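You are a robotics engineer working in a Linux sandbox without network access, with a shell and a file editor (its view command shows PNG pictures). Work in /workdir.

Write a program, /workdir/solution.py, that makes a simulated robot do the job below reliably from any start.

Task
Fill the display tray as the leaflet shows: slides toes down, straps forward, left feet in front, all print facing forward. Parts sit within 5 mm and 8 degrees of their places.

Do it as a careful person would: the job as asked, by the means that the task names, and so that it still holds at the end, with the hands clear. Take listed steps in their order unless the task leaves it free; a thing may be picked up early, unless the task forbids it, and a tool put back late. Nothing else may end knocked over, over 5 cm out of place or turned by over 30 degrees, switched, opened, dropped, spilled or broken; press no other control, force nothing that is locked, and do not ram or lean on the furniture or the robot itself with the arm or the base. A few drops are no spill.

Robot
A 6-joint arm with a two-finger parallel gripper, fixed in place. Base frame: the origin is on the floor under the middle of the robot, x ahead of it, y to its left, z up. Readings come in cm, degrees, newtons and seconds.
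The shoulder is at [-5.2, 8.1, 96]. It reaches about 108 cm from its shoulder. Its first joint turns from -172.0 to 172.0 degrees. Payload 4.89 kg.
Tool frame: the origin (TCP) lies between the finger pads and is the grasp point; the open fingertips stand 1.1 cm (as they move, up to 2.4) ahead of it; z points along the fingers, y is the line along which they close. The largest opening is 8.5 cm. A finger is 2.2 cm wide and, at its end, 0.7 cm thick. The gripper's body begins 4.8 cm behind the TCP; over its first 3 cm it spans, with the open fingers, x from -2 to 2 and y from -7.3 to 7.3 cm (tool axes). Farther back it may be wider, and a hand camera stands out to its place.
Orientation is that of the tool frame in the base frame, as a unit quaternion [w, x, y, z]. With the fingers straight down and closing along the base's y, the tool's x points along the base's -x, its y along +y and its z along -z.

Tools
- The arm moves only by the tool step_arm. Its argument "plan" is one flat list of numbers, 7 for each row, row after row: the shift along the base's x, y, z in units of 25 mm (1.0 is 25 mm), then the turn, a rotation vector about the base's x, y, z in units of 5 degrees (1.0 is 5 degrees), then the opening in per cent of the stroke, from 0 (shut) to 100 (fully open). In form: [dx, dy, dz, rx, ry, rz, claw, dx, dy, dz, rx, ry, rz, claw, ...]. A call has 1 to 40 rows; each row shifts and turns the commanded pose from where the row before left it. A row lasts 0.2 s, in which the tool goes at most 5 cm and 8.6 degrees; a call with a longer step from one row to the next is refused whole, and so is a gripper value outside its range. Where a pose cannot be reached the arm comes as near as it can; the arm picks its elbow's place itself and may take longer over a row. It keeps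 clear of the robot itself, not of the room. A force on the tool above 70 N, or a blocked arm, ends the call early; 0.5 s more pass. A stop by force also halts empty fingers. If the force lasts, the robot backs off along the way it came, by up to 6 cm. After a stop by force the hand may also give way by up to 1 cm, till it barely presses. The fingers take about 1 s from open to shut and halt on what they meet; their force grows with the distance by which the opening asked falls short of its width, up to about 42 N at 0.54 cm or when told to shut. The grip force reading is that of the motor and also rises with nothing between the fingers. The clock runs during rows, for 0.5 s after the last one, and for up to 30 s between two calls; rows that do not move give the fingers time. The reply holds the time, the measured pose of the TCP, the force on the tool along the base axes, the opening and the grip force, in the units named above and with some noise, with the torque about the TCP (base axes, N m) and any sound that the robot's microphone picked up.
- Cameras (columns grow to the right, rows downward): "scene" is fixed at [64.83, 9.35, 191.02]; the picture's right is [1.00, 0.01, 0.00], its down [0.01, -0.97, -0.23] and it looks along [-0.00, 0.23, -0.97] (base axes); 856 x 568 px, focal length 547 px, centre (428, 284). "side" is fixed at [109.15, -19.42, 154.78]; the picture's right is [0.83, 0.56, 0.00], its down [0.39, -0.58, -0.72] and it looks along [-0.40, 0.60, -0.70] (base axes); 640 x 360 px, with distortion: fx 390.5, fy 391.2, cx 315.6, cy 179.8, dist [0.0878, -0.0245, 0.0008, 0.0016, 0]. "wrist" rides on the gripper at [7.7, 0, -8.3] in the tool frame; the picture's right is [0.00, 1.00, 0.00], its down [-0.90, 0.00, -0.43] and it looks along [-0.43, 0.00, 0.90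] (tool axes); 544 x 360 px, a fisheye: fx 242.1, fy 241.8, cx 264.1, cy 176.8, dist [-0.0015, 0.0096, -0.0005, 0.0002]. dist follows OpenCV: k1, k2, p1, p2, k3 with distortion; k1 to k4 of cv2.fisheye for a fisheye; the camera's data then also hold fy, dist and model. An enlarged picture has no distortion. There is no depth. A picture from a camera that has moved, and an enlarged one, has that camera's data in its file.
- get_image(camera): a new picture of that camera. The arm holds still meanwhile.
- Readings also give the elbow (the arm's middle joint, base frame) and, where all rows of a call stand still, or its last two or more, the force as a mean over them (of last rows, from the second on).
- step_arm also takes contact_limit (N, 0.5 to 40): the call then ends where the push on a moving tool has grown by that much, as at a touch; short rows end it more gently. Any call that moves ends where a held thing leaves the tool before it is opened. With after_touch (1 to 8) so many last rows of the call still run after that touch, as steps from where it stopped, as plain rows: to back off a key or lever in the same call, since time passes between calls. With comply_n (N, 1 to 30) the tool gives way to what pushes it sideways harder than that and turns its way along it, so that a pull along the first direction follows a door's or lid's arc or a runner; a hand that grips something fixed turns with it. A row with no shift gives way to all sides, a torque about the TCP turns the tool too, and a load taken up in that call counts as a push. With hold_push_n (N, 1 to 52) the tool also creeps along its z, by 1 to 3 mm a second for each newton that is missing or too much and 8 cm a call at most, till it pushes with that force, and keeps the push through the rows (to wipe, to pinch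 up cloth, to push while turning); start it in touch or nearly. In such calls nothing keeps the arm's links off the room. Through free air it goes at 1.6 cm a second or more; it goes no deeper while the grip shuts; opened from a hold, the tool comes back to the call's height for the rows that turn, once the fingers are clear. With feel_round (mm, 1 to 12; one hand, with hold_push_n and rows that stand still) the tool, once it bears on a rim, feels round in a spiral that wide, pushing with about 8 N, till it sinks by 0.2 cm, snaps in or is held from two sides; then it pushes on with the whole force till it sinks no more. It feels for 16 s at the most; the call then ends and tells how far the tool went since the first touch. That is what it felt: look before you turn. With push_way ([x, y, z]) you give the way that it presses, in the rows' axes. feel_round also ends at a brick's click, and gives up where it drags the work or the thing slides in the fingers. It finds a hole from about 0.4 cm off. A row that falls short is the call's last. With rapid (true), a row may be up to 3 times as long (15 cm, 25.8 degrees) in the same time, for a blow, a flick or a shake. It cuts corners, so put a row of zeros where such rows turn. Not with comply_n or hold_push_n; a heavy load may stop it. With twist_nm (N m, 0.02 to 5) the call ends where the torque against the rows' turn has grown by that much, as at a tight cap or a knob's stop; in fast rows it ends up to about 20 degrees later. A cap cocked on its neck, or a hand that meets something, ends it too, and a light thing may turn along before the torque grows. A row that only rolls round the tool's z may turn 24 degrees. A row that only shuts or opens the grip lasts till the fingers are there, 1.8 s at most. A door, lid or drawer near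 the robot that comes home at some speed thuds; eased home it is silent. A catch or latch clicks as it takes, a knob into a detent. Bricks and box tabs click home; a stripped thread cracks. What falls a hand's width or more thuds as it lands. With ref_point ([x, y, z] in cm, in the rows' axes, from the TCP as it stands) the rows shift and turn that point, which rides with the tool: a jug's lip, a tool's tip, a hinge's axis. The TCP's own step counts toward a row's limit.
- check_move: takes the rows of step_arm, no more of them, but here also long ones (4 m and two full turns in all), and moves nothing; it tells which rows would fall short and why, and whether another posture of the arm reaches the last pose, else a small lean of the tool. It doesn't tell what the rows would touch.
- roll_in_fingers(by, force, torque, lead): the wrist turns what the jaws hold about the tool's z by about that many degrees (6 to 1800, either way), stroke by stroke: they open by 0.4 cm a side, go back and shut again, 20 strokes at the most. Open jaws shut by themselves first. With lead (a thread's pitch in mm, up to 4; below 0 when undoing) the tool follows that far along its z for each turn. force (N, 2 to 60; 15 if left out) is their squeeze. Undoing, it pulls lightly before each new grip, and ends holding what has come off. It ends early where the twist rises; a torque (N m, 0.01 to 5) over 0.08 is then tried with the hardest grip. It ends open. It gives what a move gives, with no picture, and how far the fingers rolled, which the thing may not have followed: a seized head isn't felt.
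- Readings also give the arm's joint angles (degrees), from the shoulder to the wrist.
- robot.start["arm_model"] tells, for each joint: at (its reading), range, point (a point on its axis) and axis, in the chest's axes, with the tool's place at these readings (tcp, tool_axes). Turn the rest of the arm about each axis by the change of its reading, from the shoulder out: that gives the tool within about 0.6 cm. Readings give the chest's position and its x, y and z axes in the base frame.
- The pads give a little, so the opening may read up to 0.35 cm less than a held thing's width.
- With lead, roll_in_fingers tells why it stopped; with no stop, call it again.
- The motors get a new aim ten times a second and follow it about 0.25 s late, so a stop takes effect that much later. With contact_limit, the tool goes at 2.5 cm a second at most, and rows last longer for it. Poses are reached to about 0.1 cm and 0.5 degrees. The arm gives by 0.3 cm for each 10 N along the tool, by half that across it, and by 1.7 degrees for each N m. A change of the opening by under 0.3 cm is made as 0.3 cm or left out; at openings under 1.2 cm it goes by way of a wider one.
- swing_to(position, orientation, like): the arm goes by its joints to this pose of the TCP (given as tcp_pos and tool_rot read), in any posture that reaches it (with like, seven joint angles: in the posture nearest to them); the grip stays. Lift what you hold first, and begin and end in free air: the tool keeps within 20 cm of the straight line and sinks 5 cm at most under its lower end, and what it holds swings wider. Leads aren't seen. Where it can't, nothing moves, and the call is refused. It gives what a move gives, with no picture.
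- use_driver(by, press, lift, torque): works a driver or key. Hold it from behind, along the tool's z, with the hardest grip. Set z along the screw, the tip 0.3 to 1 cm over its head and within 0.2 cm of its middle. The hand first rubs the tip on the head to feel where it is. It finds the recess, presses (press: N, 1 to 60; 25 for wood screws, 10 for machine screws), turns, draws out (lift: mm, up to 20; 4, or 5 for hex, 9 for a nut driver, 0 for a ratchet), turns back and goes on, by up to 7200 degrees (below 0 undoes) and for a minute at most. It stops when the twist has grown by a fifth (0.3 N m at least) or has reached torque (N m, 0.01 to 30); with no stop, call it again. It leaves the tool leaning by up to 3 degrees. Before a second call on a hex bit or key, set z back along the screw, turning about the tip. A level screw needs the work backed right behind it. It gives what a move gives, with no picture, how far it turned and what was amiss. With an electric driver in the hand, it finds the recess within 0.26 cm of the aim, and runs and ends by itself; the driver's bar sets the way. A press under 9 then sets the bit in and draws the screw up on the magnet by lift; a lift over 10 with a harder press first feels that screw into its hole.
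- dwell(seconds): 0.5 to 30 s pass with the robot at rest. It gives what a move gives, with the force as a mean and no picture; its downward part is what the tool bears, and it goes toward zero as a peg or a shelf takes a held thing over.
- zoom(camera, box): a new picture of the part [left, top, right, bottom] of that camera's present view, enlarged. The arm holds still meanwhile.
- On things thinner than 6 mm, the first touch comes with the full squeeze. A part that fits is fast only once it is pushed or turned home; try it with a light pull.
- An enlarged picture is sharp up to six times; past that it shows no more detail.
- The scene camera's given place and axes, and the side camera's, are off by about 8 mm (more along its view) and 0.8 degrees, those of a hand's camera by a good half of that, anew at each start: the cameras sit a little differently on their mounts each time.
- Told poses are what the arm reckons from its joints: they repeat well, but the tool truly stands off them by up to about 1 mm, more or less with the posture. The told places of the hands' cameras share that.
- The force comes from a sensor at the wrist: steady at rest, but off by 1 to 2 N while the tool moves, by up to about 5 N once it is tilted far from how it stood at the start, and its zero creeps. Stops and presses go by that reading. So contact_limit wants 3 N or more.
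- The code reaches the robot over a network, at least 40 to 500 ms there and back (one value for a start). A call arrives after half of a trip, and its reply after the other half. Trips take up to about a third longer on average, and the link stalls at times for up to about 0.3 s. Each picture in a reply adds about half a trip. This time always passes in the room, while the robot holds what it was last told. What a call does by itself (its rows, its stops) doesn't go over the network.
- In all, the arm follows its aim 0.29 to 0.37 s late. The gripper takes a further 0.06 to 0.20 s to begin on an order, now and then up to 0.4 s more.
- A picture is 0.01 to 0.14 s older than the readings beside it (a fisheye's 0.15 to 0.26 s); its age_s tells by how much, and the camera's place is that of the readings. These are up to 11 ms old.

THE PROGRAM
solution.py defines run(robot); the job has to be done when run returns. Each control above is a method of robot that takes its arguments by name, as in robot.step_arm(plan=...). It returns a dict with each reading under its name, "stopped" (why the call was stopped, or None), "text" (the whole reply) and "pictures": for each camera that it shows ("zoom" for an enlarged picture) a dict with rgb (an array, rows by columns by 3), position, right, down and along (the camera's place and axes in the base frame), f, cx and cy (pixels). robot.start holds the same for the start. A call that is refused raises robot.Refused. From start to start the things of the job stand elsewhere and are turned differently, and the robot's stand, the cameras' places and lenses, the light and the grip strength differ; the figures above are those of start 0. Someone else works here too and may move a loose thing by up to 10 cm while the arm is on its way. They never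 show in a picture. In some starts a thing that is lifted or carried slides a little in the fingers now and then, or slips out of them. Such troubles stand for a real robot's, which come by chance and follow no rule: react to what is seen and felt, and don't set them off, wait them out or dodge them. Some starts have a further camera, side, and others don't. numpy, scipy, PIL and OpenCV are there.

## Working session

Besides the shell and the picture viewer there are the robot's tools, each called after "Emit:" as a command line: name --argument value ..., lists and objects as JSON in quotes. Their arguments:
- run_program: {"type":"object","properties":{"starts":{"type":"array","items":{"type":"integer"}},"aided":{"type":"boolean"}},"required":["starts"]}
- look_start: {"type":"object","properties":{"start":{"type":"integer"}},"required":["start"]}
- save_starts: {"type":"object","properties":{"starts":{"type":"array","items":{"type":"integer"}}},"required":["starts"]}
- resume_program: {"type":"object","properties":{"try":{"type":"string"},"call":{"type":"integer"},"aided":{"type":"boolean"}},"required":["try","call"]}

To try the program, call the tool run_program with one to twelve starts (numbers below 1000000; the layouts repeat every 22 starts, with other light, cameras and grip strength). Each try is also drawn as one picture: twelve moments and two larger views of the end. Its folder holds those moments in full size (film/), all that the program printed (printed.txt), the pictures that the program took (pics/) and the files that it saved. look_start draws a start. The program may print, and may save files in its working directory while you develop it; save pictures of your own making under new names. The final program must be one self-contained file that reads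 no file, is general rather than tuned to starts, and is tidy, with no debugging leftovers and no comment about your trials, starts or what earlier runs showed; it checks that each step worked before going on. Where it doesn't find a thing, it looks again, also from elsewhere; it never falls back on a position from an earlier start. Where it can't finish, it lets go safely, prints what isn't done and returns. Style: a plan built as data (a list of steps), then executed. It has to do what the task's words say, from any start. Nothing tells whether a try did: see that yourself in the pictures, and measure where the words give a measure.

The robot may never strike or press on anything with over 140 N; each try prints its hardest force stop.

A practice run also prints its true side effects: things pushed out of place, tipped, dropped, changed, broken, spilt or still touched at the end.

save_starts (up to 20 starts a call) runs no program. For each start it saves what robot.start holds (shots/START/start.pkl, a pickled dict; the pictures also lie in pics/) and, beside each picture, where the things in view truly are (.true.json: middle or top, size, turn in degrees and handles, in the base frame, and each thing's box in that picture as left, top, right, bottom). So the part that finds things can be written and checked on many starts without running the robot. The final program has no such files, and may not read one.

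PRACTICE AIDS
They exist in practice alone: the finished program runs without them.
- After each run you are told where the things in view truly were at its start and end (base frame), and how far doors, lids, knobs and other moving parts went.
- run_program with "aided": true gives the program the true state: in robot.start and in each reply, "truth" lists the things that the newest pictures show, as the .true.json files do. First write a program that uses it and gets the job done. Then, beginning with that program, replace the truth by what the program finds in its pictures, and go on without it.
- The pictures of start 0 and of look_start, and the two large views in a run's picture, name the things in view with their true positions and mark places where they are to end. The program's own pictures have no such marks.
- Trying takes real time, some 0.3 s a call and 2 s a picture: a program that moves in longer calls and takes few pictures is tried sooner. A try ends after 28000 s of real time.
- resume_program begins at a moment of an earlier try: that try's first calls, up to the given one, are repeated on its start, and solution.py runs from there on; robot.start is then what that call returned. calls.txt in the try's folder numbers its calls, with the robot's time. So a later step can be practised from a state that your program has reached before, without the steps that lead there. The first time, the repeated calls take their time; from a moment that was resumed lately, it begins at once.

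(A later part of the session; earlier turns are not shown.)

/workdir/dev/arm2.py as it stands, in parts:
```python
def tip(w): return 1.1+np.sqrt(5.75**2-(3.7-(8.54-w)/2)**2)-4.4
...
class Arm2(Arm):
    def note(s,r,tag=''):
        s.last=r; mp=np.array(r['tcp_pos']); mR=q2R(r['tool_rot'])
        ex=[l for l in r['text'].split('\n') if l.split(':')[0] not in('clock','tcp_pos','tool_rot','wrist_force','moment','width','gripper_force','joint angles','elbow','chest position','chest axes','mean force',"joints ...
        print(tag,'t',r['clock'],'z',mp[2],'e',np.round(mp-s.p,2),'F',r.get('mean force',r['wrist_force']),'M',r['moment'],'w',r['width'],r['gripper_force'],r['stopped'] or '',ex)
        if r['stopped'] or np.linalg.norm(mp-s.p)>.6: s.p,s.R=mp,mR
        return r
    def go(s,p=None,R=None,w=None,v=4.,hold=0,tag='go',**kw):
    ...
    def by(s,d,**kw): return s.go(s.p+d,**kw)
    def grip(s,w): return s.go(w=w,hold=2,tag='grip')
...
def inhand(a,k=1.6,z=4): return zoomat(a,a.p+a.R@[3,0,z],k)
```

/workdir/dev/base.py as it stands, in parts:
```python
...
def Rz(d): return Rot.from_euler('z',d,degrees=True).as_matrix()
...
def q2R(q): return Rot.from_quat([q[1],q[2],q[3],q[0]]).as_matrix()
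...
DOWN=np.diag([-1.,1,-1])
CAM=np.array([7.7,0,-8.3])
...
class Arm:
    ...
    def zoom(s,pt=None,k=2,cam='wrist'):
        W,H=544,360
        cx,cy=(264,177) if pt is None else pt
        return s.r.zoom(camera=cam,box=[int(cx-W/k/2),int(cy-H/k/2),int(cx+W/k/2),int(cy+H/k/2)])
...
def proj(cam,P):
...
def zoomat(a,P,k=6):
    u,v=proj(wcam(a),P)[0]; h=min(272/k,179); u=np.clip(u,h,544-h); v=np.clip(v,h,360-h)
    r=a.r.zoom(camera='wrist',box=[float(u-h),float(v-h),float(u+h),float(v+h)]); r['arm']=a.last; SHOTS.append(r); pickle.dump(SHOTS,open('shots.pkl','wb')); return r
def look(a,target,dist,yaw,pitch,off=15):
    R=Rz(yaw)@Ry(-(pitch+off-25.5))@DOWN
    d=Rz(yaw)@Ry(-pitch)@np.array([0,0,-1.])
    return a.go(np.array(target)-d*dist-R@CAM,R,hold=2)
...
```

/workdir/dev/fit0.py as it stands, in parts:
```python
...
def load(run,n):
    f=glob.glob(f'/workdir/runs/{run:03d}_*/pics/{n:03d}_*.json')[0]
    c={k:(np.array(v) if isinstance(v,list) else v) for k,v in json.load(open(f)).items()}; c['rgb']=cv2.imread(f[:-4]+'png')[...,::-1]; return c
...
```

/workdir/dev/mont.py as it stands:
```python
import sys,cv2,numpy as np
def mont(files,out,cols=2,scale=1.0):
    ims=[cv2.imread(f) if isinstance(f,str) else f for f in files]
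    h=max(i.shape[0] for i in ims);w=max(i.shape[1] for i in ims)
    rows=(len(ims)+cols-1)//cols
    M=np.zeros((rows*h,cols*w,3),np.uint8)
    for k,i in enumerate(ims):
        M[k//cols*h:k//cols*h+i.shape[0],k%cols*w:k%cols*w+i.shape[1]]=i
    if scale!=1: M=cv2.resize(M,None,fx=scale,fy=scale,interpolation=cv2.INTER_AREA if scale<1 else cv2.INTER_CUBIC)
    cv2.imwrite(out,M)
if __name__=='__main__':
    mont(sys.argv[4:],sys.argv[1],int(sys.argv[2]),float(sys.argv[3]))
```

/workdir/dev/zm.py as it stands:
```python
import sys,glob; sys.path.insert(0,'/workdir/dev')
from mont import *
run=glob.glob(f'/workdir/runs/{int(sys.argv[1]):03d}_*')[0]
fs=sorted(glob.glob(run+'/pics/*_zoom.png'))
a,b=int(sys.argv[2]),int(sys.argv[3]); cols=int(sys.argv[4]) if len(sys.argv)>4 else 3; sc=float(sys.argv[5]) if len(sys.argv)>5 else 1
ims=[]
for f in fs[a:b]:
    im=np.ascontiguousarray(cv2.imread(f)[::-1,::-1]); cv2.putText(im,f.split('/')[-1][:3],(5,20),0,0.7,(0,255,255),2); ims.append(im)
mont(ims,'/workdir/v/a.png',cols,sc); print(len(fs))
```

Emit:
run_program --starts '[5]' --aided true

```text
start 5: the program ran to its end; ended at 180 s after 94 calls; force stops 0; side effects: none; picture: runs/007_start5/film.png
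truly, at the start (base frame, cm): display tray middle [47.7, 54.5, 79.6], turned -47.0 degrees; long divider middle [39.9, 46.5, 79.2], turned -51.0 degrees; short divider middle [74.1, 25.0, 79.2], turned 18.0 degrees; short divider middle [75.2, 21.7, 79.2], turned 18.0 degrees; short divider middle [76.3, 18.4, 79.2], turned 18.0 degrees; pink left-foot toddler slide middle [26.1, 60.7, 76.4], turned -44.0 degrees; pink right-foot toddler slide middle [73.4, 37.7, 76.4], turned 134.0 degrees; pink size clip middle [35.5, 41.6, 77.1], turned -44.0 degrees; green left-foot toddler slide middle [54.4, 31.8, 76.4], turned -49.0 degrees; green right-foot toddler slide middle [38.6, 80.9, 76.4], turned -36.0 degrees; green size clip middle [27.6, 49.3, 77.1], turned -44.0 degrees; orange left-foot toddler slide middle [17.6, 78.5, 76.4], turned 139.0 degrees; orange right-foot toddler slide middle [65.9, 44.0, 76.4], turned -48.0 degrees; orange size clip middle [39.4, 37.8, 77.1], turned -44.0 degrees; purple left-foot toddler slide middle [60.8, 25.2, 76.4], turned 140.0 degrees; purple right-foot toddler slide middle [18.6, 64.5, 76.4], turned -47.0 degrees
truly, at the end (base frame, cm): display tray middle [47.9, 54.6, 79.6], turned -46.0 degrees; long divider middle [47.6, 54.4, 79.1], turned -46.0 degrees; short divider middle [52.3, 49.5, 79.1], turned 44.0 degrees; short divider middle [47.6, 54.4, 79.1], turned 44.0 degrees; short divider middle [42.8, 59.3, 79.1], turned 44.0 degrees; pink left-foot toddler slide middle [26.1, 60.7, 76.4], turned -44.0 degrees; pink right-foot toddler slide middle [73.4, 37.7, 76.4], turned 134.0 degrees; pink size clip middle [36.4, 57.9, 83.0], turned -47.0 degrees; green left-foot toddler slide middle [54.4, 31.8, 76.4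], turned -49.0 degrees; green right-foot toddler slide middle [38.6, 80.9, 76.4], turned -36.0 degrees; green size clip middle [27.6, 49.3, 77.1], turned -44.0 degrees; orange left-foot toddler slide middle [17.6, 78.5, 76.4], turned 139.0 degrees; orange right-foot toddler slide middle [65.9, 44.0, 76.4], turned -48.0 degrees; orange size clip middle [39.4, 37.8, 77.1], turned -44.0 degrees; purple left-foot toddler slide middle [60.8, 25.2, 76.4], turned 140.0 degrees; purple right-foot toddler slide middle [56.8, 49.2, 81.9], turned 134.0 degrees
0.05] F [1.0, 1.9, 1.6] M [-0.25, 0.19, -0.04] w 5.57 0.1  []
[{'name': 'purple right-foot toddler slide', 'centre': [56.8, 49.1, 81.9], 'size': [5.9, 14.9, 4.8], 'yaw': 134.0, 'tilt': 90, 'foot_top_z': [74.4, 89.3]}] [{'name': 'long divider', 'centre': [47.6, 54.4, 79.1], 'size': [26.8, 0.3, 9.5], 'yaw': -46.0, 'tilt': 0, 'foot_top_z': [74.4, 83.9]}, {'name': 'short divider', 'centre': [52.4, 49.5, 79.1], 'size': [10.8, 0.3, 9.5], 'yaw': 44.0, 'tilt': 0, 'foot_top_z': [74.4, 83.9]}, {'name': 'short divider', 'centre': [47.6, 54.4, 79.1], 'size': [10.8, 0.3, 9.5], 'yaw': 44.0, 'tilt': 0, 'foot_top_z': [74.4, 83.9]}, {'name': 'short divider', 'centre': [42.9, 59.3, 79.1], 'size': [10.8, 0.3, 9.5], 'yaw': 44.0, 'tilt': 0, 'foot_top_z': [74.4, 83.9]}]
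go t 144.8 z 101.43 e [-0.04  0.02 -0.01] F [0.5, 1.6, 0.7] M [-0.15, 0.08, -0.08] w 5.57 0.0  []
go t 148.7 z 99.75 e [-0.05 -0.08 -0.1 ] F [1.1, 0.3, -0.1] M [-0.03, 0.16, -0.02] w 1.95 0.0  []
go t 150.7 z 82.79 e [ 0.02 -0.02 -0.06] F [0.2, 0.1, 1.0] M [-0.01, 0.02, -0.01] w 1.95 0.2  []
go t 152.4 z 79.73 e [-0.02 -0.03 -0.12] F [0.4, 0.2, 0.8] M [-0.02, 0.05, -0.01] w 1.95 0.1  []
grip t 154.5 z 79.72 e [ 0.   -0.03 -0.13] F [0.39, 0.59, 0.93] M [-0.07, 0.04, -0.01] w 0.72 40.9  []
lift t 156.3 z 80.76 e [ 0.02 -0.03 -0.09] F [0.79, 0.52, 0.27] M [-0.07, 0.13, -0.01] w 0.72 41.0  []
lift t 158.0 z 81.72 e [ 0.    0.   -0.13] F [1.08, 0.34, -0.04] M [-0.06, 0.16, -0.02] w 0.72 40.8  []
lift t 159.8 z 82.78 e [ 0.   -0.03 -0.07] F [0.56, 0.04, 0.2] M [0.01, 0.07, 0.0] w 0.72 40.5  []
lift t 161.9 z 94.78 e [-0.03 -0.04 -0.07] F [0.45, 0.49, 0.46] M [-0.12, 0.12, -0.01] w 0.72 41.3  []
go t 165.0 z 89.71 e [-0.02 -0.01 -0.04] F [0.95, 0.64, 0.04] M [0.01, 0.07, 0.02] w 0.72 41.4  []
down t 167.9 z 88.58 e [-0.03 -0.05 -0.07] F [0.85, 0.33, 0.98] M [0.01, 0.12, -0.01] w 0.72 40.5  []
down t 170.3 z 87.46 e [-0.03 -0.06 -0.09] F [0.56, 0.0, 1.1] M [0.06, 0.08, -0.01] w 0.72 40.6  []
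down t 172.6 z 86.36 e [ 0.01 -0.02 -0.09] F [1.06, 0.22, 0.79] M [-0.04, 0.11, 0.03] w 0.72 41.1  []
down t 174.9 z 85.58 e [ 0.01 -0.    0.23] F [-0.22, -0.68, 8.06] M [-0.07, 0.21, 0.02] w 0.72 41.0  []
grip t 177.9 z 85.53 e [ 0.02 -0.    0.18] F [0.86, 0.19, 1.03] M [-0.02, 0.14, 0.0] w 1.52 0.0  []
go t 179.4 z 97.28 e [-0.03 -0.03 -0.07] F [0.0, -0.1, 0.3] M [0.01, 0.0, 0.01] w 1.52 0.0  []
[{'name': 'pink size clip', 'centre': [36.4, 57.9, 83.0], 'size': [3.6, 0.7, 3.0], 'yaw': -47.0, 'tilt': 0, 'foot_top_z': [81.5, 84.5]}]
```

```bash
cd /workdir; cat runs/007_start5/printed.txt | cut -c1-420; python3 dev/zm.py 7 0 40 5 0.45
```

```text
go t 2.4 z 110.03 e [-0.05  0.04  0.03] F [0.9, -0.1, 0.7] M [-0.01, 0.11, -0.03] w 2.03 0.0  []
go t 4.7 z 91.82 e [-0.   -0.   -0.06] F [1.1, 0.1, 0.7] M [-0.02, 0.15, 0.0] w 2.03 0.0  []
go t 6.8 z 83.87 e [ 0.03 -0.01 -0.01] F [1.5, 0.2, 0.5] M [-0.05, 0.2, 0.0] w 2.03 0.0  []
grip t 9.4 z 83.89 e [ 0.03 -0.01  0.01] F [1.59, 0.28, 0.59] M [-0.03, 0.2, -0.01] w 0.29 35.5  []
lift t 12.3 z 96.87 e [-0.01 -0.03 -0.01] F [0.08, 0.32, 0.22] M [-0.1, 0.03, -0.03] w 0.29 36.0  []
go t 16.4 z 94.66 e [ 0.05 -0.02 -0.07] F [1.16, 0.83, 0.54] M [-0.06, 0.15, -0.01] w 0.29 35.6  []
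down t 18.7 z 92.67 e [ 0.05 -0.03 -0.06] F [0.9, -0.2, 1.1] M [0.03, 0.15, -0.01] w 0.29 35.4  []
down t 20.4 z 90.68 e [ 0.03 -0.03 -0.05] F [0.7, -0.5, 0.3] M [0.07, 0.12, 0.0] w 0.29 35.6  []
down t 22.2 z 88.7 e [ 0.02 -0.04 -0.03] F [1.1, 0.3, 0.8] M [0.03, 0.11, 0.04] w 0.29 35.5  []
down t 23.9 z 86.71 e [ 0.04 -0.02 -0.02] F [1.0, 0.2, 0.1] M [-0.04, 0.15, -0.03] w 0.29 35.2  []
down t 25.7 z 84.68 e [ 0.04 -0.03 -0.05] F [1.4, 0.0, 0.5] M [0.0, 0.2, 0.0] w 0.29 35.8  []
down t 27.3 z 83.78 e [ 0.08 -0.03  1.05] F [1.0, 0.4, 1.0] M [-0.05, 0.19, -0.02] w 0.29 35.5 stopped in row 4: the force on the tool changed by as much as was asked; the commanded pose now lies on the row's line, as far along as the tool got ["stopped in row 4: the force on the tool changed by as much as was asked; the commanded pose now lies on the row's line, as far along as the tool got"]
grip t 29.6 z 83.8 e [-0.01  0.    0.02] F [1.12, 0.44, 0.7] M [-0.04, 0.15, -0.02] w 2.0 0.0  []
go t 31.3 z 98.78 e [-0.07 -0.04  0.  ] F [0.4, -0.6, -0.3] M [0.07, 0.05, -0.04] w 2.0 0.2  []
go t 35.4 z 98.46 e [-0.06 -0.01  0.08] F [-0.1, -0.3, 1.1] M [0.01, -0.01, 0.0] w 2.0 0.0  []
go t 37.2 z 84.38 e [ 0.   -0.01 -0.  ] F [0.9, 0.3, 0.9] M [-0.04, 0.13, 0.01] w 2.0 0.1  []
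grip t 39.3 z 84.39 e [-0.02 -0.01  0.01] F [0.92, 0.45, 0.86] M [-0.04, 0.12, 0.0] w 0.29 36.1  []
lift t 41.6 z 98.39 e [-0.09 -0.01  0.01] F [0.37, 0.33, 0.73] M [-0.08, 0.07, -0.02] w 0.29 35.9  []
go t 47.3 z 95.23 e [-0.01  0.03 -0.  ] F [0.96, 0.57, 0.75] M [-0.01, 0.24, -0.03] w 0.29 36.0  []
down t 52.8 z 86.34 e [0.02 0.06 3.11] F [0.6, 0.3, 2.4] M [-0.05, 0.1, 0.0] w 0.29 36.0 stopped in row 20: the force on the tool changed by as much as was asked; the commanded pose now lies on the row's line, as far along as the tool got ["stopped in row 20: the force on the tool changed by as much as was asked; the commanded pose now lies on the row's line, as far along as the tool got"]
grip t 54.7 z 86.35 e [0.   0.   0.01] F [0.58, 0.43, 1.4] M [-0.11, 0.07, 0.01] w 2.0 0.0  []
go t 56.5 z 101.33 e [-0.05 -0.05 -0.01] F [0.2, 0.5, 0.5] M [-0.09, 0.02, -0.01] w 2.0 0.0  []
go t 60.9 z 98.38 e [-0.1   0.11 -0.  ] F [0.8, 0.5, 0.2] M [-0.08, 0.12, -0.03] w 2.0 0.0  []
go t 63.5 z 84.4 e [-0.05  0.    0.02] F [-0.1, 0.3, 0.2] M [-0.04, -0.03, -0.02] w 2.0 0.0  []
grip t 65.7 z 84.39 e [-0.05  0.01  0.01] F [0.02, 0.49, 0.16] M [-0.06, -0.03, -0.01] w 0.29 35.8  []
lift t 68.0 z 98.32 e [-0.09  0.01 -0.06] F [0.52, 0.14, 0.42] M [-0.03, 0.13, -0.01] w 0.29 36.4  []
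go t 71.5 z 95.2 e [-0.09 -0.03 -0.03] F [0.97, 0.58, 0.29] M [0.0, 0.23, -0.01] w 0.29 36.4  []
down t 76.9 z 86.34 e [-0.01  0.01  3.11] F [0.1, 0.6, 1.5] M [-0.1, 0.02, 0.0] w 0.29 35.9 stopped in row 20: the force on the tool changed by as much as was asked; the commanded pose now lies on the row's line, as far along as the tool got ["stopped in row 20: the force on the tool changed by as much as was asked; the commanded pose now lies on the row's line, as far along as the tool got"]
grip t 78.8 z 86.35 e [0.   0.   0.01] F [0.26, 0.74, 1.05] M [-0.1, 0.07, 0.0] w 2.0 0.0  []
go t 80.5 z 101.32 e [-0.08 -0.04 -0.02] F [0.7, 0.9, 0.1] M [-0.13, 0.1, -0.02] w 2.0 0.1  []
go t 84.3 z 98.34 e [-0.14  0.   -0.04] F [0.9, 0.3, 0.6] M [-0.03, 0.12, -0.01] w 2.0 0.1  []
go t 86.9 z 84.34 e [-0.08 -0.06 -0.04] F [0.9, 0.2, 0.8] M [-0.03, 0.13, -0.03] w 2.0 0.0  []
grip t 89.1 z 84.33 e [-0.08 -0.05 -0.05] F [0.86, 0.44, 0.83] M [0.05, 0.16, -0.01] w 0.29 36.4  []
lift t 91.4 z 98.32 e [-0.06 -0.04 -0.06] F [0.88, 0.19, 0.28] M [-0.07, 0.17, -0.01] w 0.29 36.2  []
go t 94.5 z 95.18 e [-0.09 -0.   -0.05] F [0.34, 0.25, 0.33] M [0.04, 0.09, 0.0] w 0.29 35.8  []
down t 100.0 z 86.36 e [-0.05 -0.02  3.13] F [0.0, -0.3, 1.9] M [0.06, 0.03, -0.01] w 0.29 35.4 stopped in row 20: the force on the tool changed by as much as was asked; the commanded pose now lies on the row's line, as far along as the tool got ["stopped in row 20: the force on the tool changed by as much as was asked; the commanded pose now lies on the row's line, as far along as the tool got"]
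grip t 101.9 z 86.37 e [0.01 0.   0.01] F [0.91, -0.61, 1.12] M [0.07, 0.14, 0.0] w 2.0 0.0  []
go t 103.7 z 101.31 e [-0.02 -0.01 -0.05] F [0.5, 0.4, 0.4] M [-0.05, 0.07, -0.03] w 2.0 0.0  []
go t 110.6 z 95.94 e [-0.17  0.12 -0.06] F [-0.1, 2.1, 1.3] M [-0.25, 0.06, -0.16] w 6.21 0.1  []
go t 112.6 z 80.12 e [-0.12  0.1  -0.12] F [0.3, 1.9, 1.3] M [-0.23, 0.09, -0.1] w 6.21 0.1  []
go t 116.5 z 76.11 e [-0.17  0.09  0.11] F [-2.1, -0.1, 6.8] M [-0.31, 0.09, -0.15] w 6.27 2.5  []
grip t 119.5 z 76.49 e [-0.03  0.05  0.49] F [0.83, -0.4, 12.59] M [-0.25, -0.16, -0.15] w 2.59 36.9  []
lift t 122.8 z 97.95 e [-0.06  0.06 -0.05] F [0.16, 1.73, 0.3] M [-0.17, 0.01, -0.13] w 2.56 35.3  []
go t 130.4 z 102.3 e [-0.09  0.12 -0.2 ] F [-0.21, 2.27, 0.99] M [-0.22, 0.01, -0.16] w 2.56 34.7  []
down t 138.6 z 87.91 e [-0.08  0.13  1.41] F [0.5, 2.1, 2.1] M [-0.22, 0.1, -0.09] w 2.56 35.1 stopped in row 31: the force on the tool changed by as much as was asked; the commanded pose now lies on the row's line, as far along as the tool got ["stopped in row 31: the force on the tool changed by as much as was asked; the commanded pose now lies on the row's line, as far along as the tool got"]
grip t 141.3 z 87.91 e [-0.01  0.    0.  ] F [0.33, 2.32, 1.11] M [-0.28, 0.07, -0.14] w 5.57 0.1  []
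go t 142.7 z 91.39 e [-0.09 -0.01 -0.05] F [1.0, 1.9, 1.6] M [-0.25, 0.19, -0.04] w 5.57 0.1  []
[{'name': 'purple right-foot toddler slide', 'centre': [56.8, 49.1, 81.9], 'size': [5.9, 14.9, 4.8], 'yaw': 134.0, 'tilt': 90, 'foot_top_z': [74.4, 89.3]}] [{'name': 'long divider', 'centre': [47.6, 54.4, 79.1], 'size': [26.8, 0.3, 9.5], 'yaw': -46.0, 'tilt': 0, 'foot_top_z': [74.4, 83.9]}, {'name': 'short divider', 'centre': [52.4, 49.5, 79.1], 'size': [10.8, 0.3, 9.5], 'yaw': 44.0, 'tilt': 0, 'foot_top_z': [74.4, 8
go t 144.8 z 101.43 e [-0.04  0.02 -0.01] F [0.5, 1.6, 0.7] M [-0.15, 0.08, -0.08] w 5.57 0.0  []
go t 148.7 z 99.75 e [-0.05 -0.08 -0.1 ] F [1.1, 0.3, -0.1] M [-0.03, 0.16, -0.02] w 1.95 0.0  []
go t 150.7 z 82.79 e [ 0.02 -0.02 -0.06] F [0.2, 0.1, 1.0] M [-0.01, 0.02, -0.01] w 1.95 0.2  []
go t 152.4 z 79.73 e [-0.02 -0.03 -0.12] F [0.4, 0.2, 0.8] M [-0.02, 0.05, -0.01] w 1.95 0.1  []
grip t 154.5 z 79.72 e [ 0.   -0.03 -0.13] F [0.39, 0.59, 0.93] M [-0.07, 0.04, -0.01] w 0.72 40.9  []
lift t 156.3 z 80.76 e [ 0.02 -0.03 -0.09] F [0.79, 0.52, 0.27] M [-0.07, 0.13, -0.01] w 0.72 41.0  []
lift t 158.0 z 81.72 e [ 0.    0.   -0.13] F [1.08, 0.34, -0.04] M [-0.06, 0.16, -0.02] w 0.72 40.8  []
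lift t 159.8 z 82.78 e [ 0.   -0.03 -0.07] F [0.56, 0.04, 0.2] M [0.01, 0.07, 0.0] w 0.72 40.5  []
lift t 161.9 z 94.78 e [-0.03 -0.04 -0.07] F [0.45, 0.49, 0.46] M [-0.12, 0.12, -0.01] w 0.72 41.3  []
go t 165.0 z 89.71 e [-0.02 -0.01 -0.04] F [0.95, 0.64, 0.04] M [0.01, 0.07, 0.02] w 0.72 41.4  []
down t 167.9 z 88.58 e [-0.03 -0.05 -0.07] F [0.85, 0.33, 0.98] M [0.01, 0.12, -0.01] w 0.72 40.5  []
down t 170.3 z 87.46 e [-0.03 -0.06 -0.09] F [0.56, 0.0, 1.1] M [0.06, 0.08, -0.01] w 0.72 40.6  []
down t 172.6 z 86.36 e [ 0.01 -0.02 -0.09] F [1.06, 0.22, 0.79] M [-0.04, 0.11, 0.03] w 0.72 41.1  []
down t 174.9 z 85.58 e [ 0.01 -0.    0.23] F [-0.22, -0.68, 8.06] M [-0.07, 0.21, 0.02] w 0.72 41.0  []
grip t 177.9 z 85.53 e [ 0.02 -0.    0.18] F [0.86, 0.19, 1.03] M [-0.02, 0.14, 0.0] w 1.52 0.0  []
go t 179.4 z 97.28 e [-0.03 -0.03 -0.07] F [0.0, -0.1, 0.3] M [0.01, 0.0, 0.01] w 1.52 0.0  []
[{'name': 'pink size clip', 'centre': [36.4, 57.9, 83.0], 'size': [3.6, 0.7, 3.0], 'yaw': -47.0, 'tilt': 0, 'foot_top_z': [81.5, 84.5]}]
31
```

View /workdir/v/a.png

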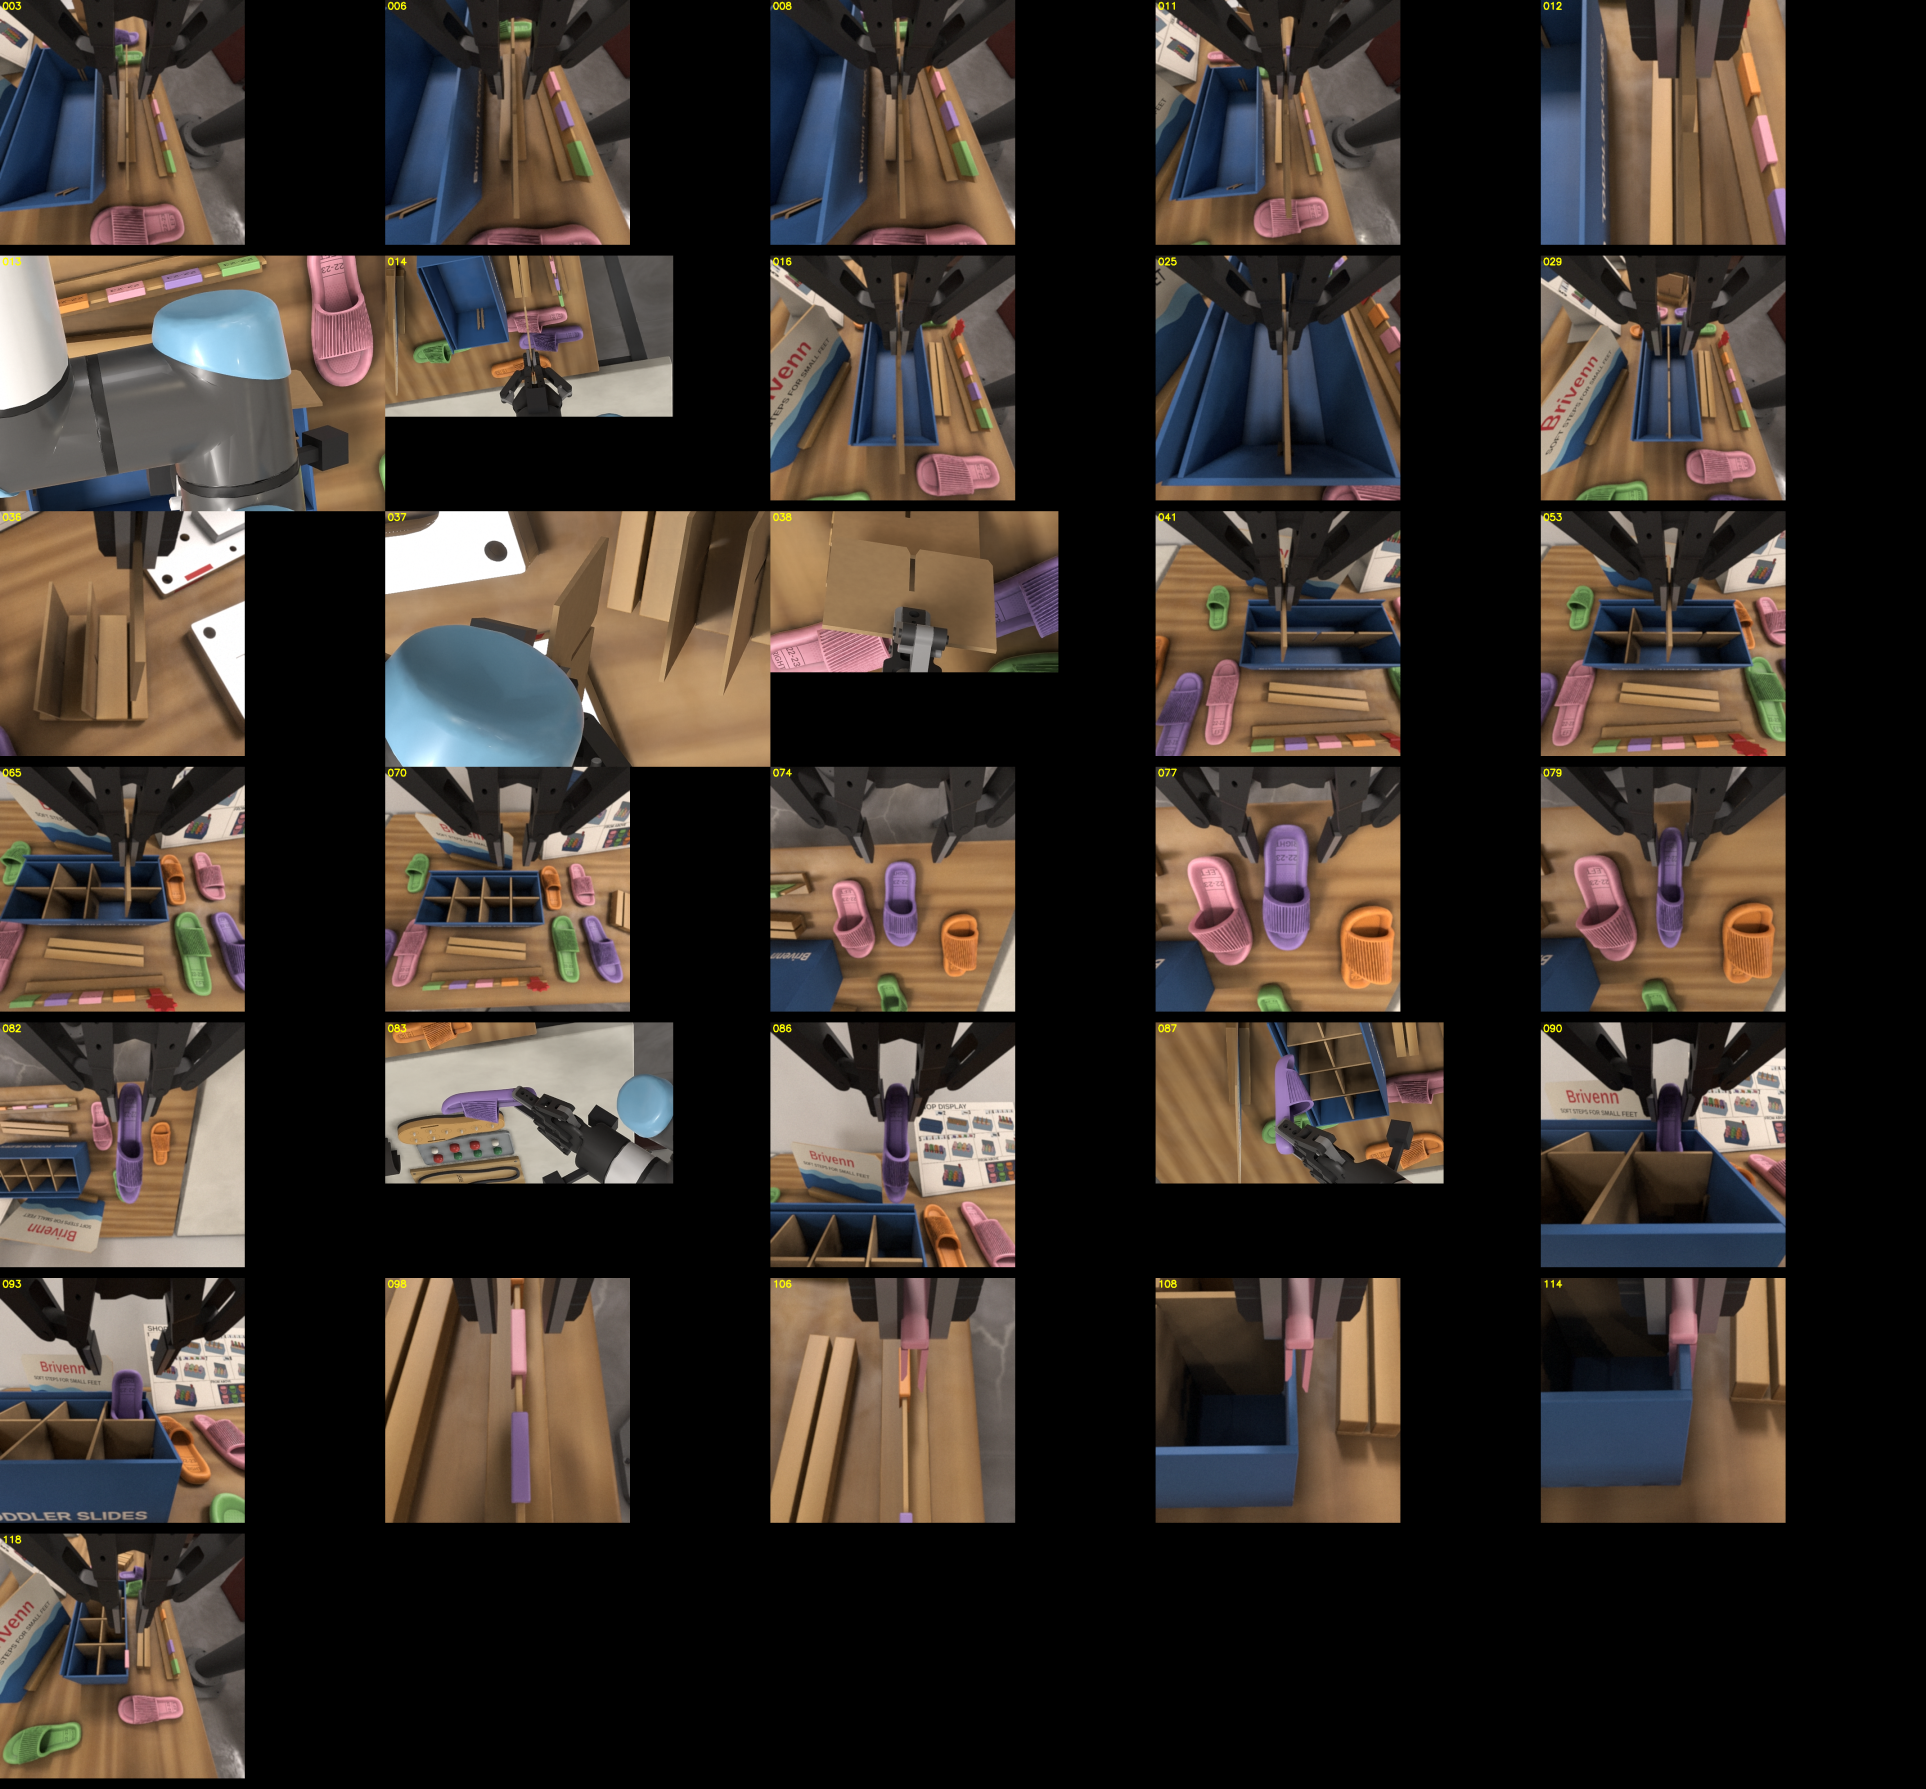

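```bash
cd /workdir; cat >> dev/arm2.py <<'EOF'
def wcam(a):
    R=q2R(a.last['tool_rot']);p=np.array(a.last['tcp_pos'])
    return dict(position=p+R@CAM,right=R[:,1],down=R@[-.9026,0,-.4305],along=R@[-.4305,0,.9026],f=242.,cx=264.1,cy=176.8,model='fisheye',dist=[-0.0015,0.0096,-0.0005,0.0002])
def szoom(a,P,k=5,cam='scene'):
    c=pickle.load(open('/workdir/shots/5/start.pkl','rb'))['pictures'][cam];H,W=c['rgb'].shape[:2];u,v=proj(c,P)[0];w,h=W/k/2,H/k/2;u=np.clip(u,w,W-w);v=np.clip(v,h,H-h)
    return a.r.zoom(camera=cam,box=[float(x) for x in(u-w,v-h,u+w,v+h)])
EOF
sed -i "s/r\['stopped'\] or '',ex)/(r['stopped'] or '')[:40],[l for l in ex if l!=r['stopped']])/" dev/arm2.py
cat > dev/e1.py <<'EOF'
def run(robot):
    a=Arm2(robot); print(list(robot.start), list(robot.start['pictures']))
    o=np.array([47.9,54.6,74]); ty=-46.3; V=Rz(ty)
    P=np.array([55.6,69.45,91.05-2.5+tip(.3)]); R=Rz(-62.5)@DOWN
    a.go(a.p+[0,0,10],w=3); a.go(P+[0,0,10],R); inhand(a); a.go(P); a.grip(0); inhand(a)
    a.by([0,0,4],v=1,hold=2); a.by([0,0,9],hold=2); inhand(a); szoom(a,a.p-[0,0,8],3,'side')
    P=o+V@[0,5.6,11.3+16.5-2.5+tip(.3)+1]
    a.go(P,V@DOWN,hold=2); inhand(a)
    r=a.by([0,0,-12],v=.5,contact_limit=6,tag='down'); inhand(a); top=a.p[2]-tip(.3)+2.5; print('top',top)
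    a.grip(3); a.by([0,0,10]); inhand(a)
    R=Rz(-44)@DOWN; P=np.array([39.4,37.8,74+8.6-3+tip(.3)])+Rz(-44)@[5.55,0,0]
    a.go(P+[0,0,25],R,w=2.5);a.go(P+[0,0,5]); inhand(a,3);a.go(P); a.grip(0); a.by([0,0,4],v=1,hold=2);a.by([0,0,22],hold=2); inhand(a,4,3)
    P=o+V@[10.2,5.6,0]; P[2]=top+4.4-3+tip(.3)
    a.go(P+[0,0,4],V@DOWN,hold=2); inhand(a,4,3)
    r=a.by([0,0,-5],v=.3,contact_limit=6,tag='down'); inhand(a,4,3); a.grip(2.5); a.by([0,0,8])
    a.go([30,30,115],Rz(45)@DOWN); look(a,o+[0,0,12],40,44,55,5); zoomat(a,o+[0,0,12],2.3)
    a.go([30,30,115],Rz(45)@DOWN,w=0)
    for name,P,yaw in [('long',np.array([39.9,46.5,77.2]),-51),('rail',np.array([41.3,35.9,78.8]),-44)]:
        R=Rz(yaw)@DOWN; d=Rz(yaw)@[0,1,0]
        a.go(P-3.3*d+[0,0,15],R); inhand(a); a.go(P-3.3*d,v=1,contact_limit=6); a.by(3.3*d,v=.4,contact_limit=8,tag=name,hold=2); inhand(a); a.by(-d*.5); a.by([0,0,20]); inhand(a)
    P=np.array([55.6,69.45,77.2]);R=Rz(-62.5)@DOWN; d=Rz(-62.5)@[0,-1,0]
    a.go(a.p+[0,0,12]);a.go(P-4.5*d+[0,0,33],R); inhand(a)
EOF
cat dev/base.py dev/arm2.py dev/e1.py > solution.py; tail -3 runs/007_start5/calls.txt
```

```text
92 177.9 s step_arm
93 179.4 s step_arm
94 179.8 s zoom
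```

Emit:
resume_program --try "runs/007_start5" --call 93

```text
start 5: the program ran to its end; ended at 276 s after 54 calls; force stops 0; side effects: none; picture: runs/008_start5/film.png
truly, at the start (base frame, cm): display tray middle [47.7, 54.5, 79.6], turned -47.0 degrees; long divider middle [39.9, 46.5, 79.2], turned -51.0 degrees; short divider middle [74.1, 25.0, 79.2], turned 18.0 degrees; short divider middle [75.2, 21.7, 79.2], turned 18.0 degrees; short divider middle [76.3, 18.4, 79.2], turned 18.0 degrees; pink left-foot toddler slide middle [26.1, 60.7, 76.4], turned -44.0 degrees; pink right-foot toddler slide middle [73.4, 37.7, 76.4], turned 134.0 degrees; pink size clip middle [35.5, 41.6, 77.1], turned -44.0 degrees; green left-foot toddler slide middle [54.4, 31.8, 76.4], turned -49.0 degrees; green right-foot toddler slide middle [38.6, 80.9, 76.4], turned -36.0 degrees; green size clip middle [27.6, 49.3, 77.1], turned -44.0 degrees; orange left-foot toddler slide middle [17.6, 78.5, 76.4], turned 139.0 degrees; orange right-foot toddler slide middle [65.9, 44.0, 76.4], turned -48.0 degrees; orange size clip middle [39.4, 37.8, 77.1], turned -44.0 degrees; purple left-foot toddler slide middle [60.8, 25.2, 76.4], turned 140.0 degrees; purple right-foot toddler slide middle [18.6, 64.5, 76.4], turned -47.0 degrees
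truly, at the end (base frame, cm): display tray middle [48.5, 55.2, 79.6], turned -46.0 degrees; long divider middle [48.2, 55.0, 79.1], turned -46.0 degrees; short divider middle [53.0, 50.1, 79.1], turned 43.0 degrees; short divider middle [48.3, 55.0, 79.1], turned 44.0 degrees; short divider middle [43.6, 59.9, 79.1], turned 44.0 degrees; pink left-foot toddler slide middle [26.1, 60.7, 76.4], turned -44.0 degrees; pink right-foot toddler slide middle [73.4, 37.7, 76.4], turned 134.0 degrees; pink size clip middle [37.1, 58.5, 83.0], turned -46.0 degrees; green left-foot toddler slide middle [54.4, 31.8, 76.4], turned -49.0 degrees; green right-foot toddler slide middle [38.6, 80.9, 76.4], turned -36.0 degrees; green size clip middle [27.8, 49.4, 77.1], turned -41.0 degrees; orange left-foot toddler slide middle [17.6, 78.5, 76.4], turned 139.0 degrees; orange right-foot toddler slide middle [65.9, 44.0, 76.4], turned -48.0 degrees; orange size clip middle [40.2, 38.6, 77.1], turned -41.0 degrees; purple left-foot toddler slide middle [60.8, 25.2, 76.4], turned 140.0 degrees; purple right-foot toddler slide middle [57.4, 49.6, 81.9], turned 134.0 degrees
2, 0.13, -0.02] w 2.48 0.1  []
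go t 208.2 z 82.06 e [0.1  0.02 0.03] F [1.0, 0.4, 1.4] M [-0.05, 0.14, 0.01] w 2.48 0.1  []
grip t 210.4 z 82.07 e [0.09 0.02 0.04] F [1.17, 0.4, 1.23] M [-0.07, 0.22, 0.02] w 0.29 35.1  []
go t 212.5 z 86.06 e [ 0.09 -0.02  0.03] F [0.36, 0.07, 0.1] M [0.02, 0.07, -0.01] w 0.29 35.6  []
go t 215.1 z 108.08 e [0.07 0.01 0.05] F [0.47, 0.63, 0.89] M [-0.1, 0.18, -0.02] w 0.29 35.1  []
go t 218.1 z 109.68 e [0.01 0.02 0.04] F [0.99, 1.07, 0.6] M [-0.13, 0.08, 0.0] w 0.29 35.1  []
down t 223.0 z 104.72 e [0.11 0.04 0.08] F [0.7, 0.7, 1.3] M [-0.09, 0.1, 0.01] w 0.29 35.5  []
grip t 225.5 z 104.75 e [0.11 0.04 0.11] F [0.83, 0.7, 0.97] M [-0.09, 0.14, 0.0] w 2.48 0.1  []
go t 226.8 z 112.68 e [0.11 0.06 0.04] F [0.5, 1.4, -0.3] M [-0.19, 0.06, -0.01] w 2.48 0.1  []
go t 230.6 z 115.14 e [ 0.03 -0.07  0.14] F [1.5, 0.6, 0.1] M [-0.09, 0.22, -0.01] w 2.48 0.0  []
go t 232.9 z 106.67 e [ 0.11 -0.    0.21] F [0.18, 2.09, 1.74] M [-0.2, 0.01, -0.09] w 2.48 0.1  []
go t 235.6 z 115.21 e [ 0.06 -0.03  0.21] F [0.2, 0.6, 0.9] M [-0.09, 0.05, 0.0] w 0.0 33.4  []
go t 239.4 z 92.34 e [0.02 0.02 0.14] F [0.8, 1.1, 0.5] M [-0.16, 0.1, -0.02] w 0.0 33.1  []
go t 246.8 z 77.32 e [-0.01 -0.02  0.12] F [0.7, 0.2, 0.7] M [-0.02, 0.09, -0.02] w 0.0 33.0  []
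long t 250.0 z 77.35 e [-0.03 -0.04  0.15] F [-0.58, -0.53, 0.82] M [0.01, -0.05, 0.01] w 0.0 33.4  []
go t 251.7 z 77.35 e [0.03 0.05 0.15] F [1.0, 0.3, 0.8] M [-0.04, 0.11, 0.0] w 0.0 33.1  []
go t 253.7 z 97.34 e [-0.04 -0.04  0.14] F [0.9, 0.8, 0.5] M [-0.11, 0.12, -0.03] w 0.0 32.8  []
go t 255.9 z 93.96 e [-0.04 -0.01  0.16] F [0.6, 0.6, 0.9] M [-0.09, 0.08, 0.0] w 0.0 32.4  []
go t 263.4 z 78.93 e [-0.05  0.06  0.13] F [0.6, 0.9, 0.9] M [-0.11, 0.07, 0.0] w 0.0 32.8  []
rail t 266.6 z 78.92 e [-0.1  -0.07  0.12] F [-0.04, 0.14, 0.6] M [-0.06, 0.05, 0.01] w 0.0 33.0  []
go t 268.3 z 78.92 e [-0.06 -0.04  0.12] F [0.7, 0.4, 0.9] M [-0.03, 0.11, 0.01] w 0.0 33.1  []
go t 270.2 z 98.99 e [-0.13 -0.06  0.19] F [1.0, 0.4, 0.6] M [-0.05, 0.14, -0.03] w 0.0 32.6  []
go t 272.4 z 110.94 e [-0.1  -0.05  0.14] F [1.4, 0.9, -0.1] M [-0.12, 0.22, -0.01] w 0.0 32.5  []
UNREACH [ 44.53532012  63.889156     0.          63.889156    90.
 107.03532012] -5.573809472709968
go t 275.4 z 110.41 e [-2.99 -5.55  0.21] F [1.1, 0.6, 0.8] M [-0.06, 0.16, 0.0] w 0.0 32.8  ['out of reach, approached as far as the arm can: row 10 (row 10: joint 3 at its end (1 is at the shoulder); short by 2.6 cm and 1.0 degrees)']
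```

```bash
cd /workdir; ls runs; cat runs/008*/printed.txt | cut -c1-220 | head -32; python3 dev/zm.py 8 0 40 6 0.5
```

```text
002_start0
003_start5
004_start5
005_start5
006_start5
007_start5
008_start5
['stopped', 'text', 'clock', 'tcp_pos', 'tool_rot', 'wrist_force', 'moment', 'width', 'gripper_force', 'joint angles', 'elbow', "joints allow a turn about the tool's z of", 'chest position', 'chest axes', 'pictures', 'ar
go t 181.0 z 107.24 e [ 0.07  0.04 -0.04] F [0.9, 0.7, -0.4] M [-0.09, 0.11, -0.01] w 3.01 0.1  []
go t 183.1 z 101.01 e [0.08 0.01 0.03] F [1.1, 0.7, 0.3] M [-0.11, 0.14, -0.01] w 3.01 0.0  []
go t 185.3 z 90.96 e [ 0.11  0.01 -0.02] F [0.8, 0.1, 1.0] M [-0.01, 0.12, -0.01] w 3.01 0.2  []
grip t 187.7 z 90.97 e [ 0.09  0.   -0.01] F [0.6, 0.16, 1.03] M [-0.02, 0.17, -0.03] w 0.29 35.7  []
go t 190.4 z 94.96 e [ 0.07  0.01 -0.02] F [0.61, 0.33, -0.23] M [-0.1, 0.14, -0.01] w 0.29 36.1  []
go t 192.3 z 103.96 e [ 0.05  0.03 -0.02] F [0.02, -0.23, 0.69] M [-0.11, 0.05, 0.0] w 0.29 35.8  []
go t 195.3 z 102.68 e [ 0.06  0.02 -0.05] F [0.71, 0.05, -0.49] M [-0.07, 0.08, -0.02] w 0.29 35.6  []
down t 197.6 z 101.74 e [1.000e-02 0.000e+00 1.101e+01] F [1.0, 0.5, 2.2] M [-0.02, 0.21, 0.0] w 0.29 35.8 stopped in row 4: the force on the tool  []
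top 101.80535964510415
grip t 200.0 z 101.75 e [0.01 0.   0.01] F [0.9, 0.51, 1.04] M [-0.05, 0.11, -0.01] w 3.01 0.1  []
go t 201.6 z 111.68 e [ 0.03  0.01 -0.06] F [0.8, 0.4, 0.1] M [-0.03, 0.09, 0.01] w 3.01 0.0  []
go t 204.5 z 107.06 e [0.06 0.04 0.03] F [1.0, 0.9, 0.3] M [-0.14, 0.14, -0.02] w 2.48 0.0  []
go t 206.4 z 87.05 e [0.1  0.01 0.02] F [0.9, 1.0, 0.9] M [-0.12, 0.13, -0.02] w 2.48 0.1  []
go t 208.2 z 82.06 e [0.1  0.02 0.03] F [1.0, 0.4, 1.4] M [-0.05, 0.14, 0.01] w 2.48 0.1  []
grip t 210.4 z 82.07 e [0.09 0.02 0.04] F [1.17, 0.4, 1.23] M [-0.07, 0.22, 0.02] w 0.29 35.1  []
go t 212.5 z 86.06 e [ 0.09 -0.02  0.03] F [0.36, 0.07, 0.1] M [0.02, 0.07, -0.01] w 0.29 35.6  []
go t 215.1 z 108.08 e [0.07 0.01 0.05] F [0.47, 0.63, 0.89] M [-0.1, 0.18, -0.02] w 0.29 35.1  []
go t 218.1 z 109.68 e [0.01 0.02 0.04] F [0.99, 1.07, 0.6] M [-0.13, 0.08, 0.0] w 0.29 35.1  []
down t 223.0 z 104.72 e [0.11 0.04 0.08] F [0.7, 0.7, 1.3] M [-0.09, 0.1, 0.01] w 0.29 35.5  []
grip t 225.5 z 104.75 e [0.11 0.04 0.11] F [0.83, 0.7, 0.97] M [-0.09, 0.14, 0.0] w 2.48 0.1  []
go t 226.8 z 112.68 e [0.11 0.06 0.04] F [0.5, 1.4, -0.3] M [-0.19, 0.06, -0.01] w 2.48 0.1  []
go t 230.6 z 115.14 e [ 0.03 -0.07  0.14] F [1.5, 0.6, 0.1] M [-0.09, 0.22, -0.01] w 2.48 0.0  []
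go t 232.9 z 106.67 e [ 0.11 -0.    0.21] F [0.18, 2.09, 1.74] M [-0.2, 0.01, -0.09] w 2.48 0.1  []
go t 235.6 z 115.21 e [ 0.06 -0.03  0.21] F [0.2, 0.6, 0.9] M [-0.09, 0.05, 0.0] w 0.0 33.4  []
go t 239.4 z 92.34 e [0.02 0.02 0.14] F [0.8, 1.1, 0.5] M [-0.16, 0.1, -0.02] w 0.0 33.1  []
go t 246.8 z 77.32 e [-0.01 -0.02  0.12] F [0.7, 0.2, 0.7] M [-0.02, 0.09, -0.02] w 0.0 33.0  []
long t 250.0 z 77.35 e [-0.03 -0.04  0.15] F [-0.58, -0.53, 0.82] M [0.01, -0.05, 0.01] w 0.0 33.4  []
go t 251.7 z 77.35 e [0.03 0.05 0.15] F [1.0, 0.3, 0.8] M [-0.04, 0.11, 0.0] w 0.0 33.1  []
go t 253.7 z 97.34 e [-0.04 -0.04  0.14] F [0.9, 0.8, 0.5] M [-0.11, 0.12, -0.03] w 0.0 32.8  []
go t 255.9 z 93.96 e [-0.04 -0.01  0.16] F [0.6, 0.6, 0.9] M [-0.09, 0.08, 0.0] w 0.0 32.4  []
go t 263.4 z 78.93 e [-0.05  0.06  0.13] F [0.6, 0.9, 0.9] M [-0.11, 0.07, 0.0] w 0.0 32.8  []
19
```

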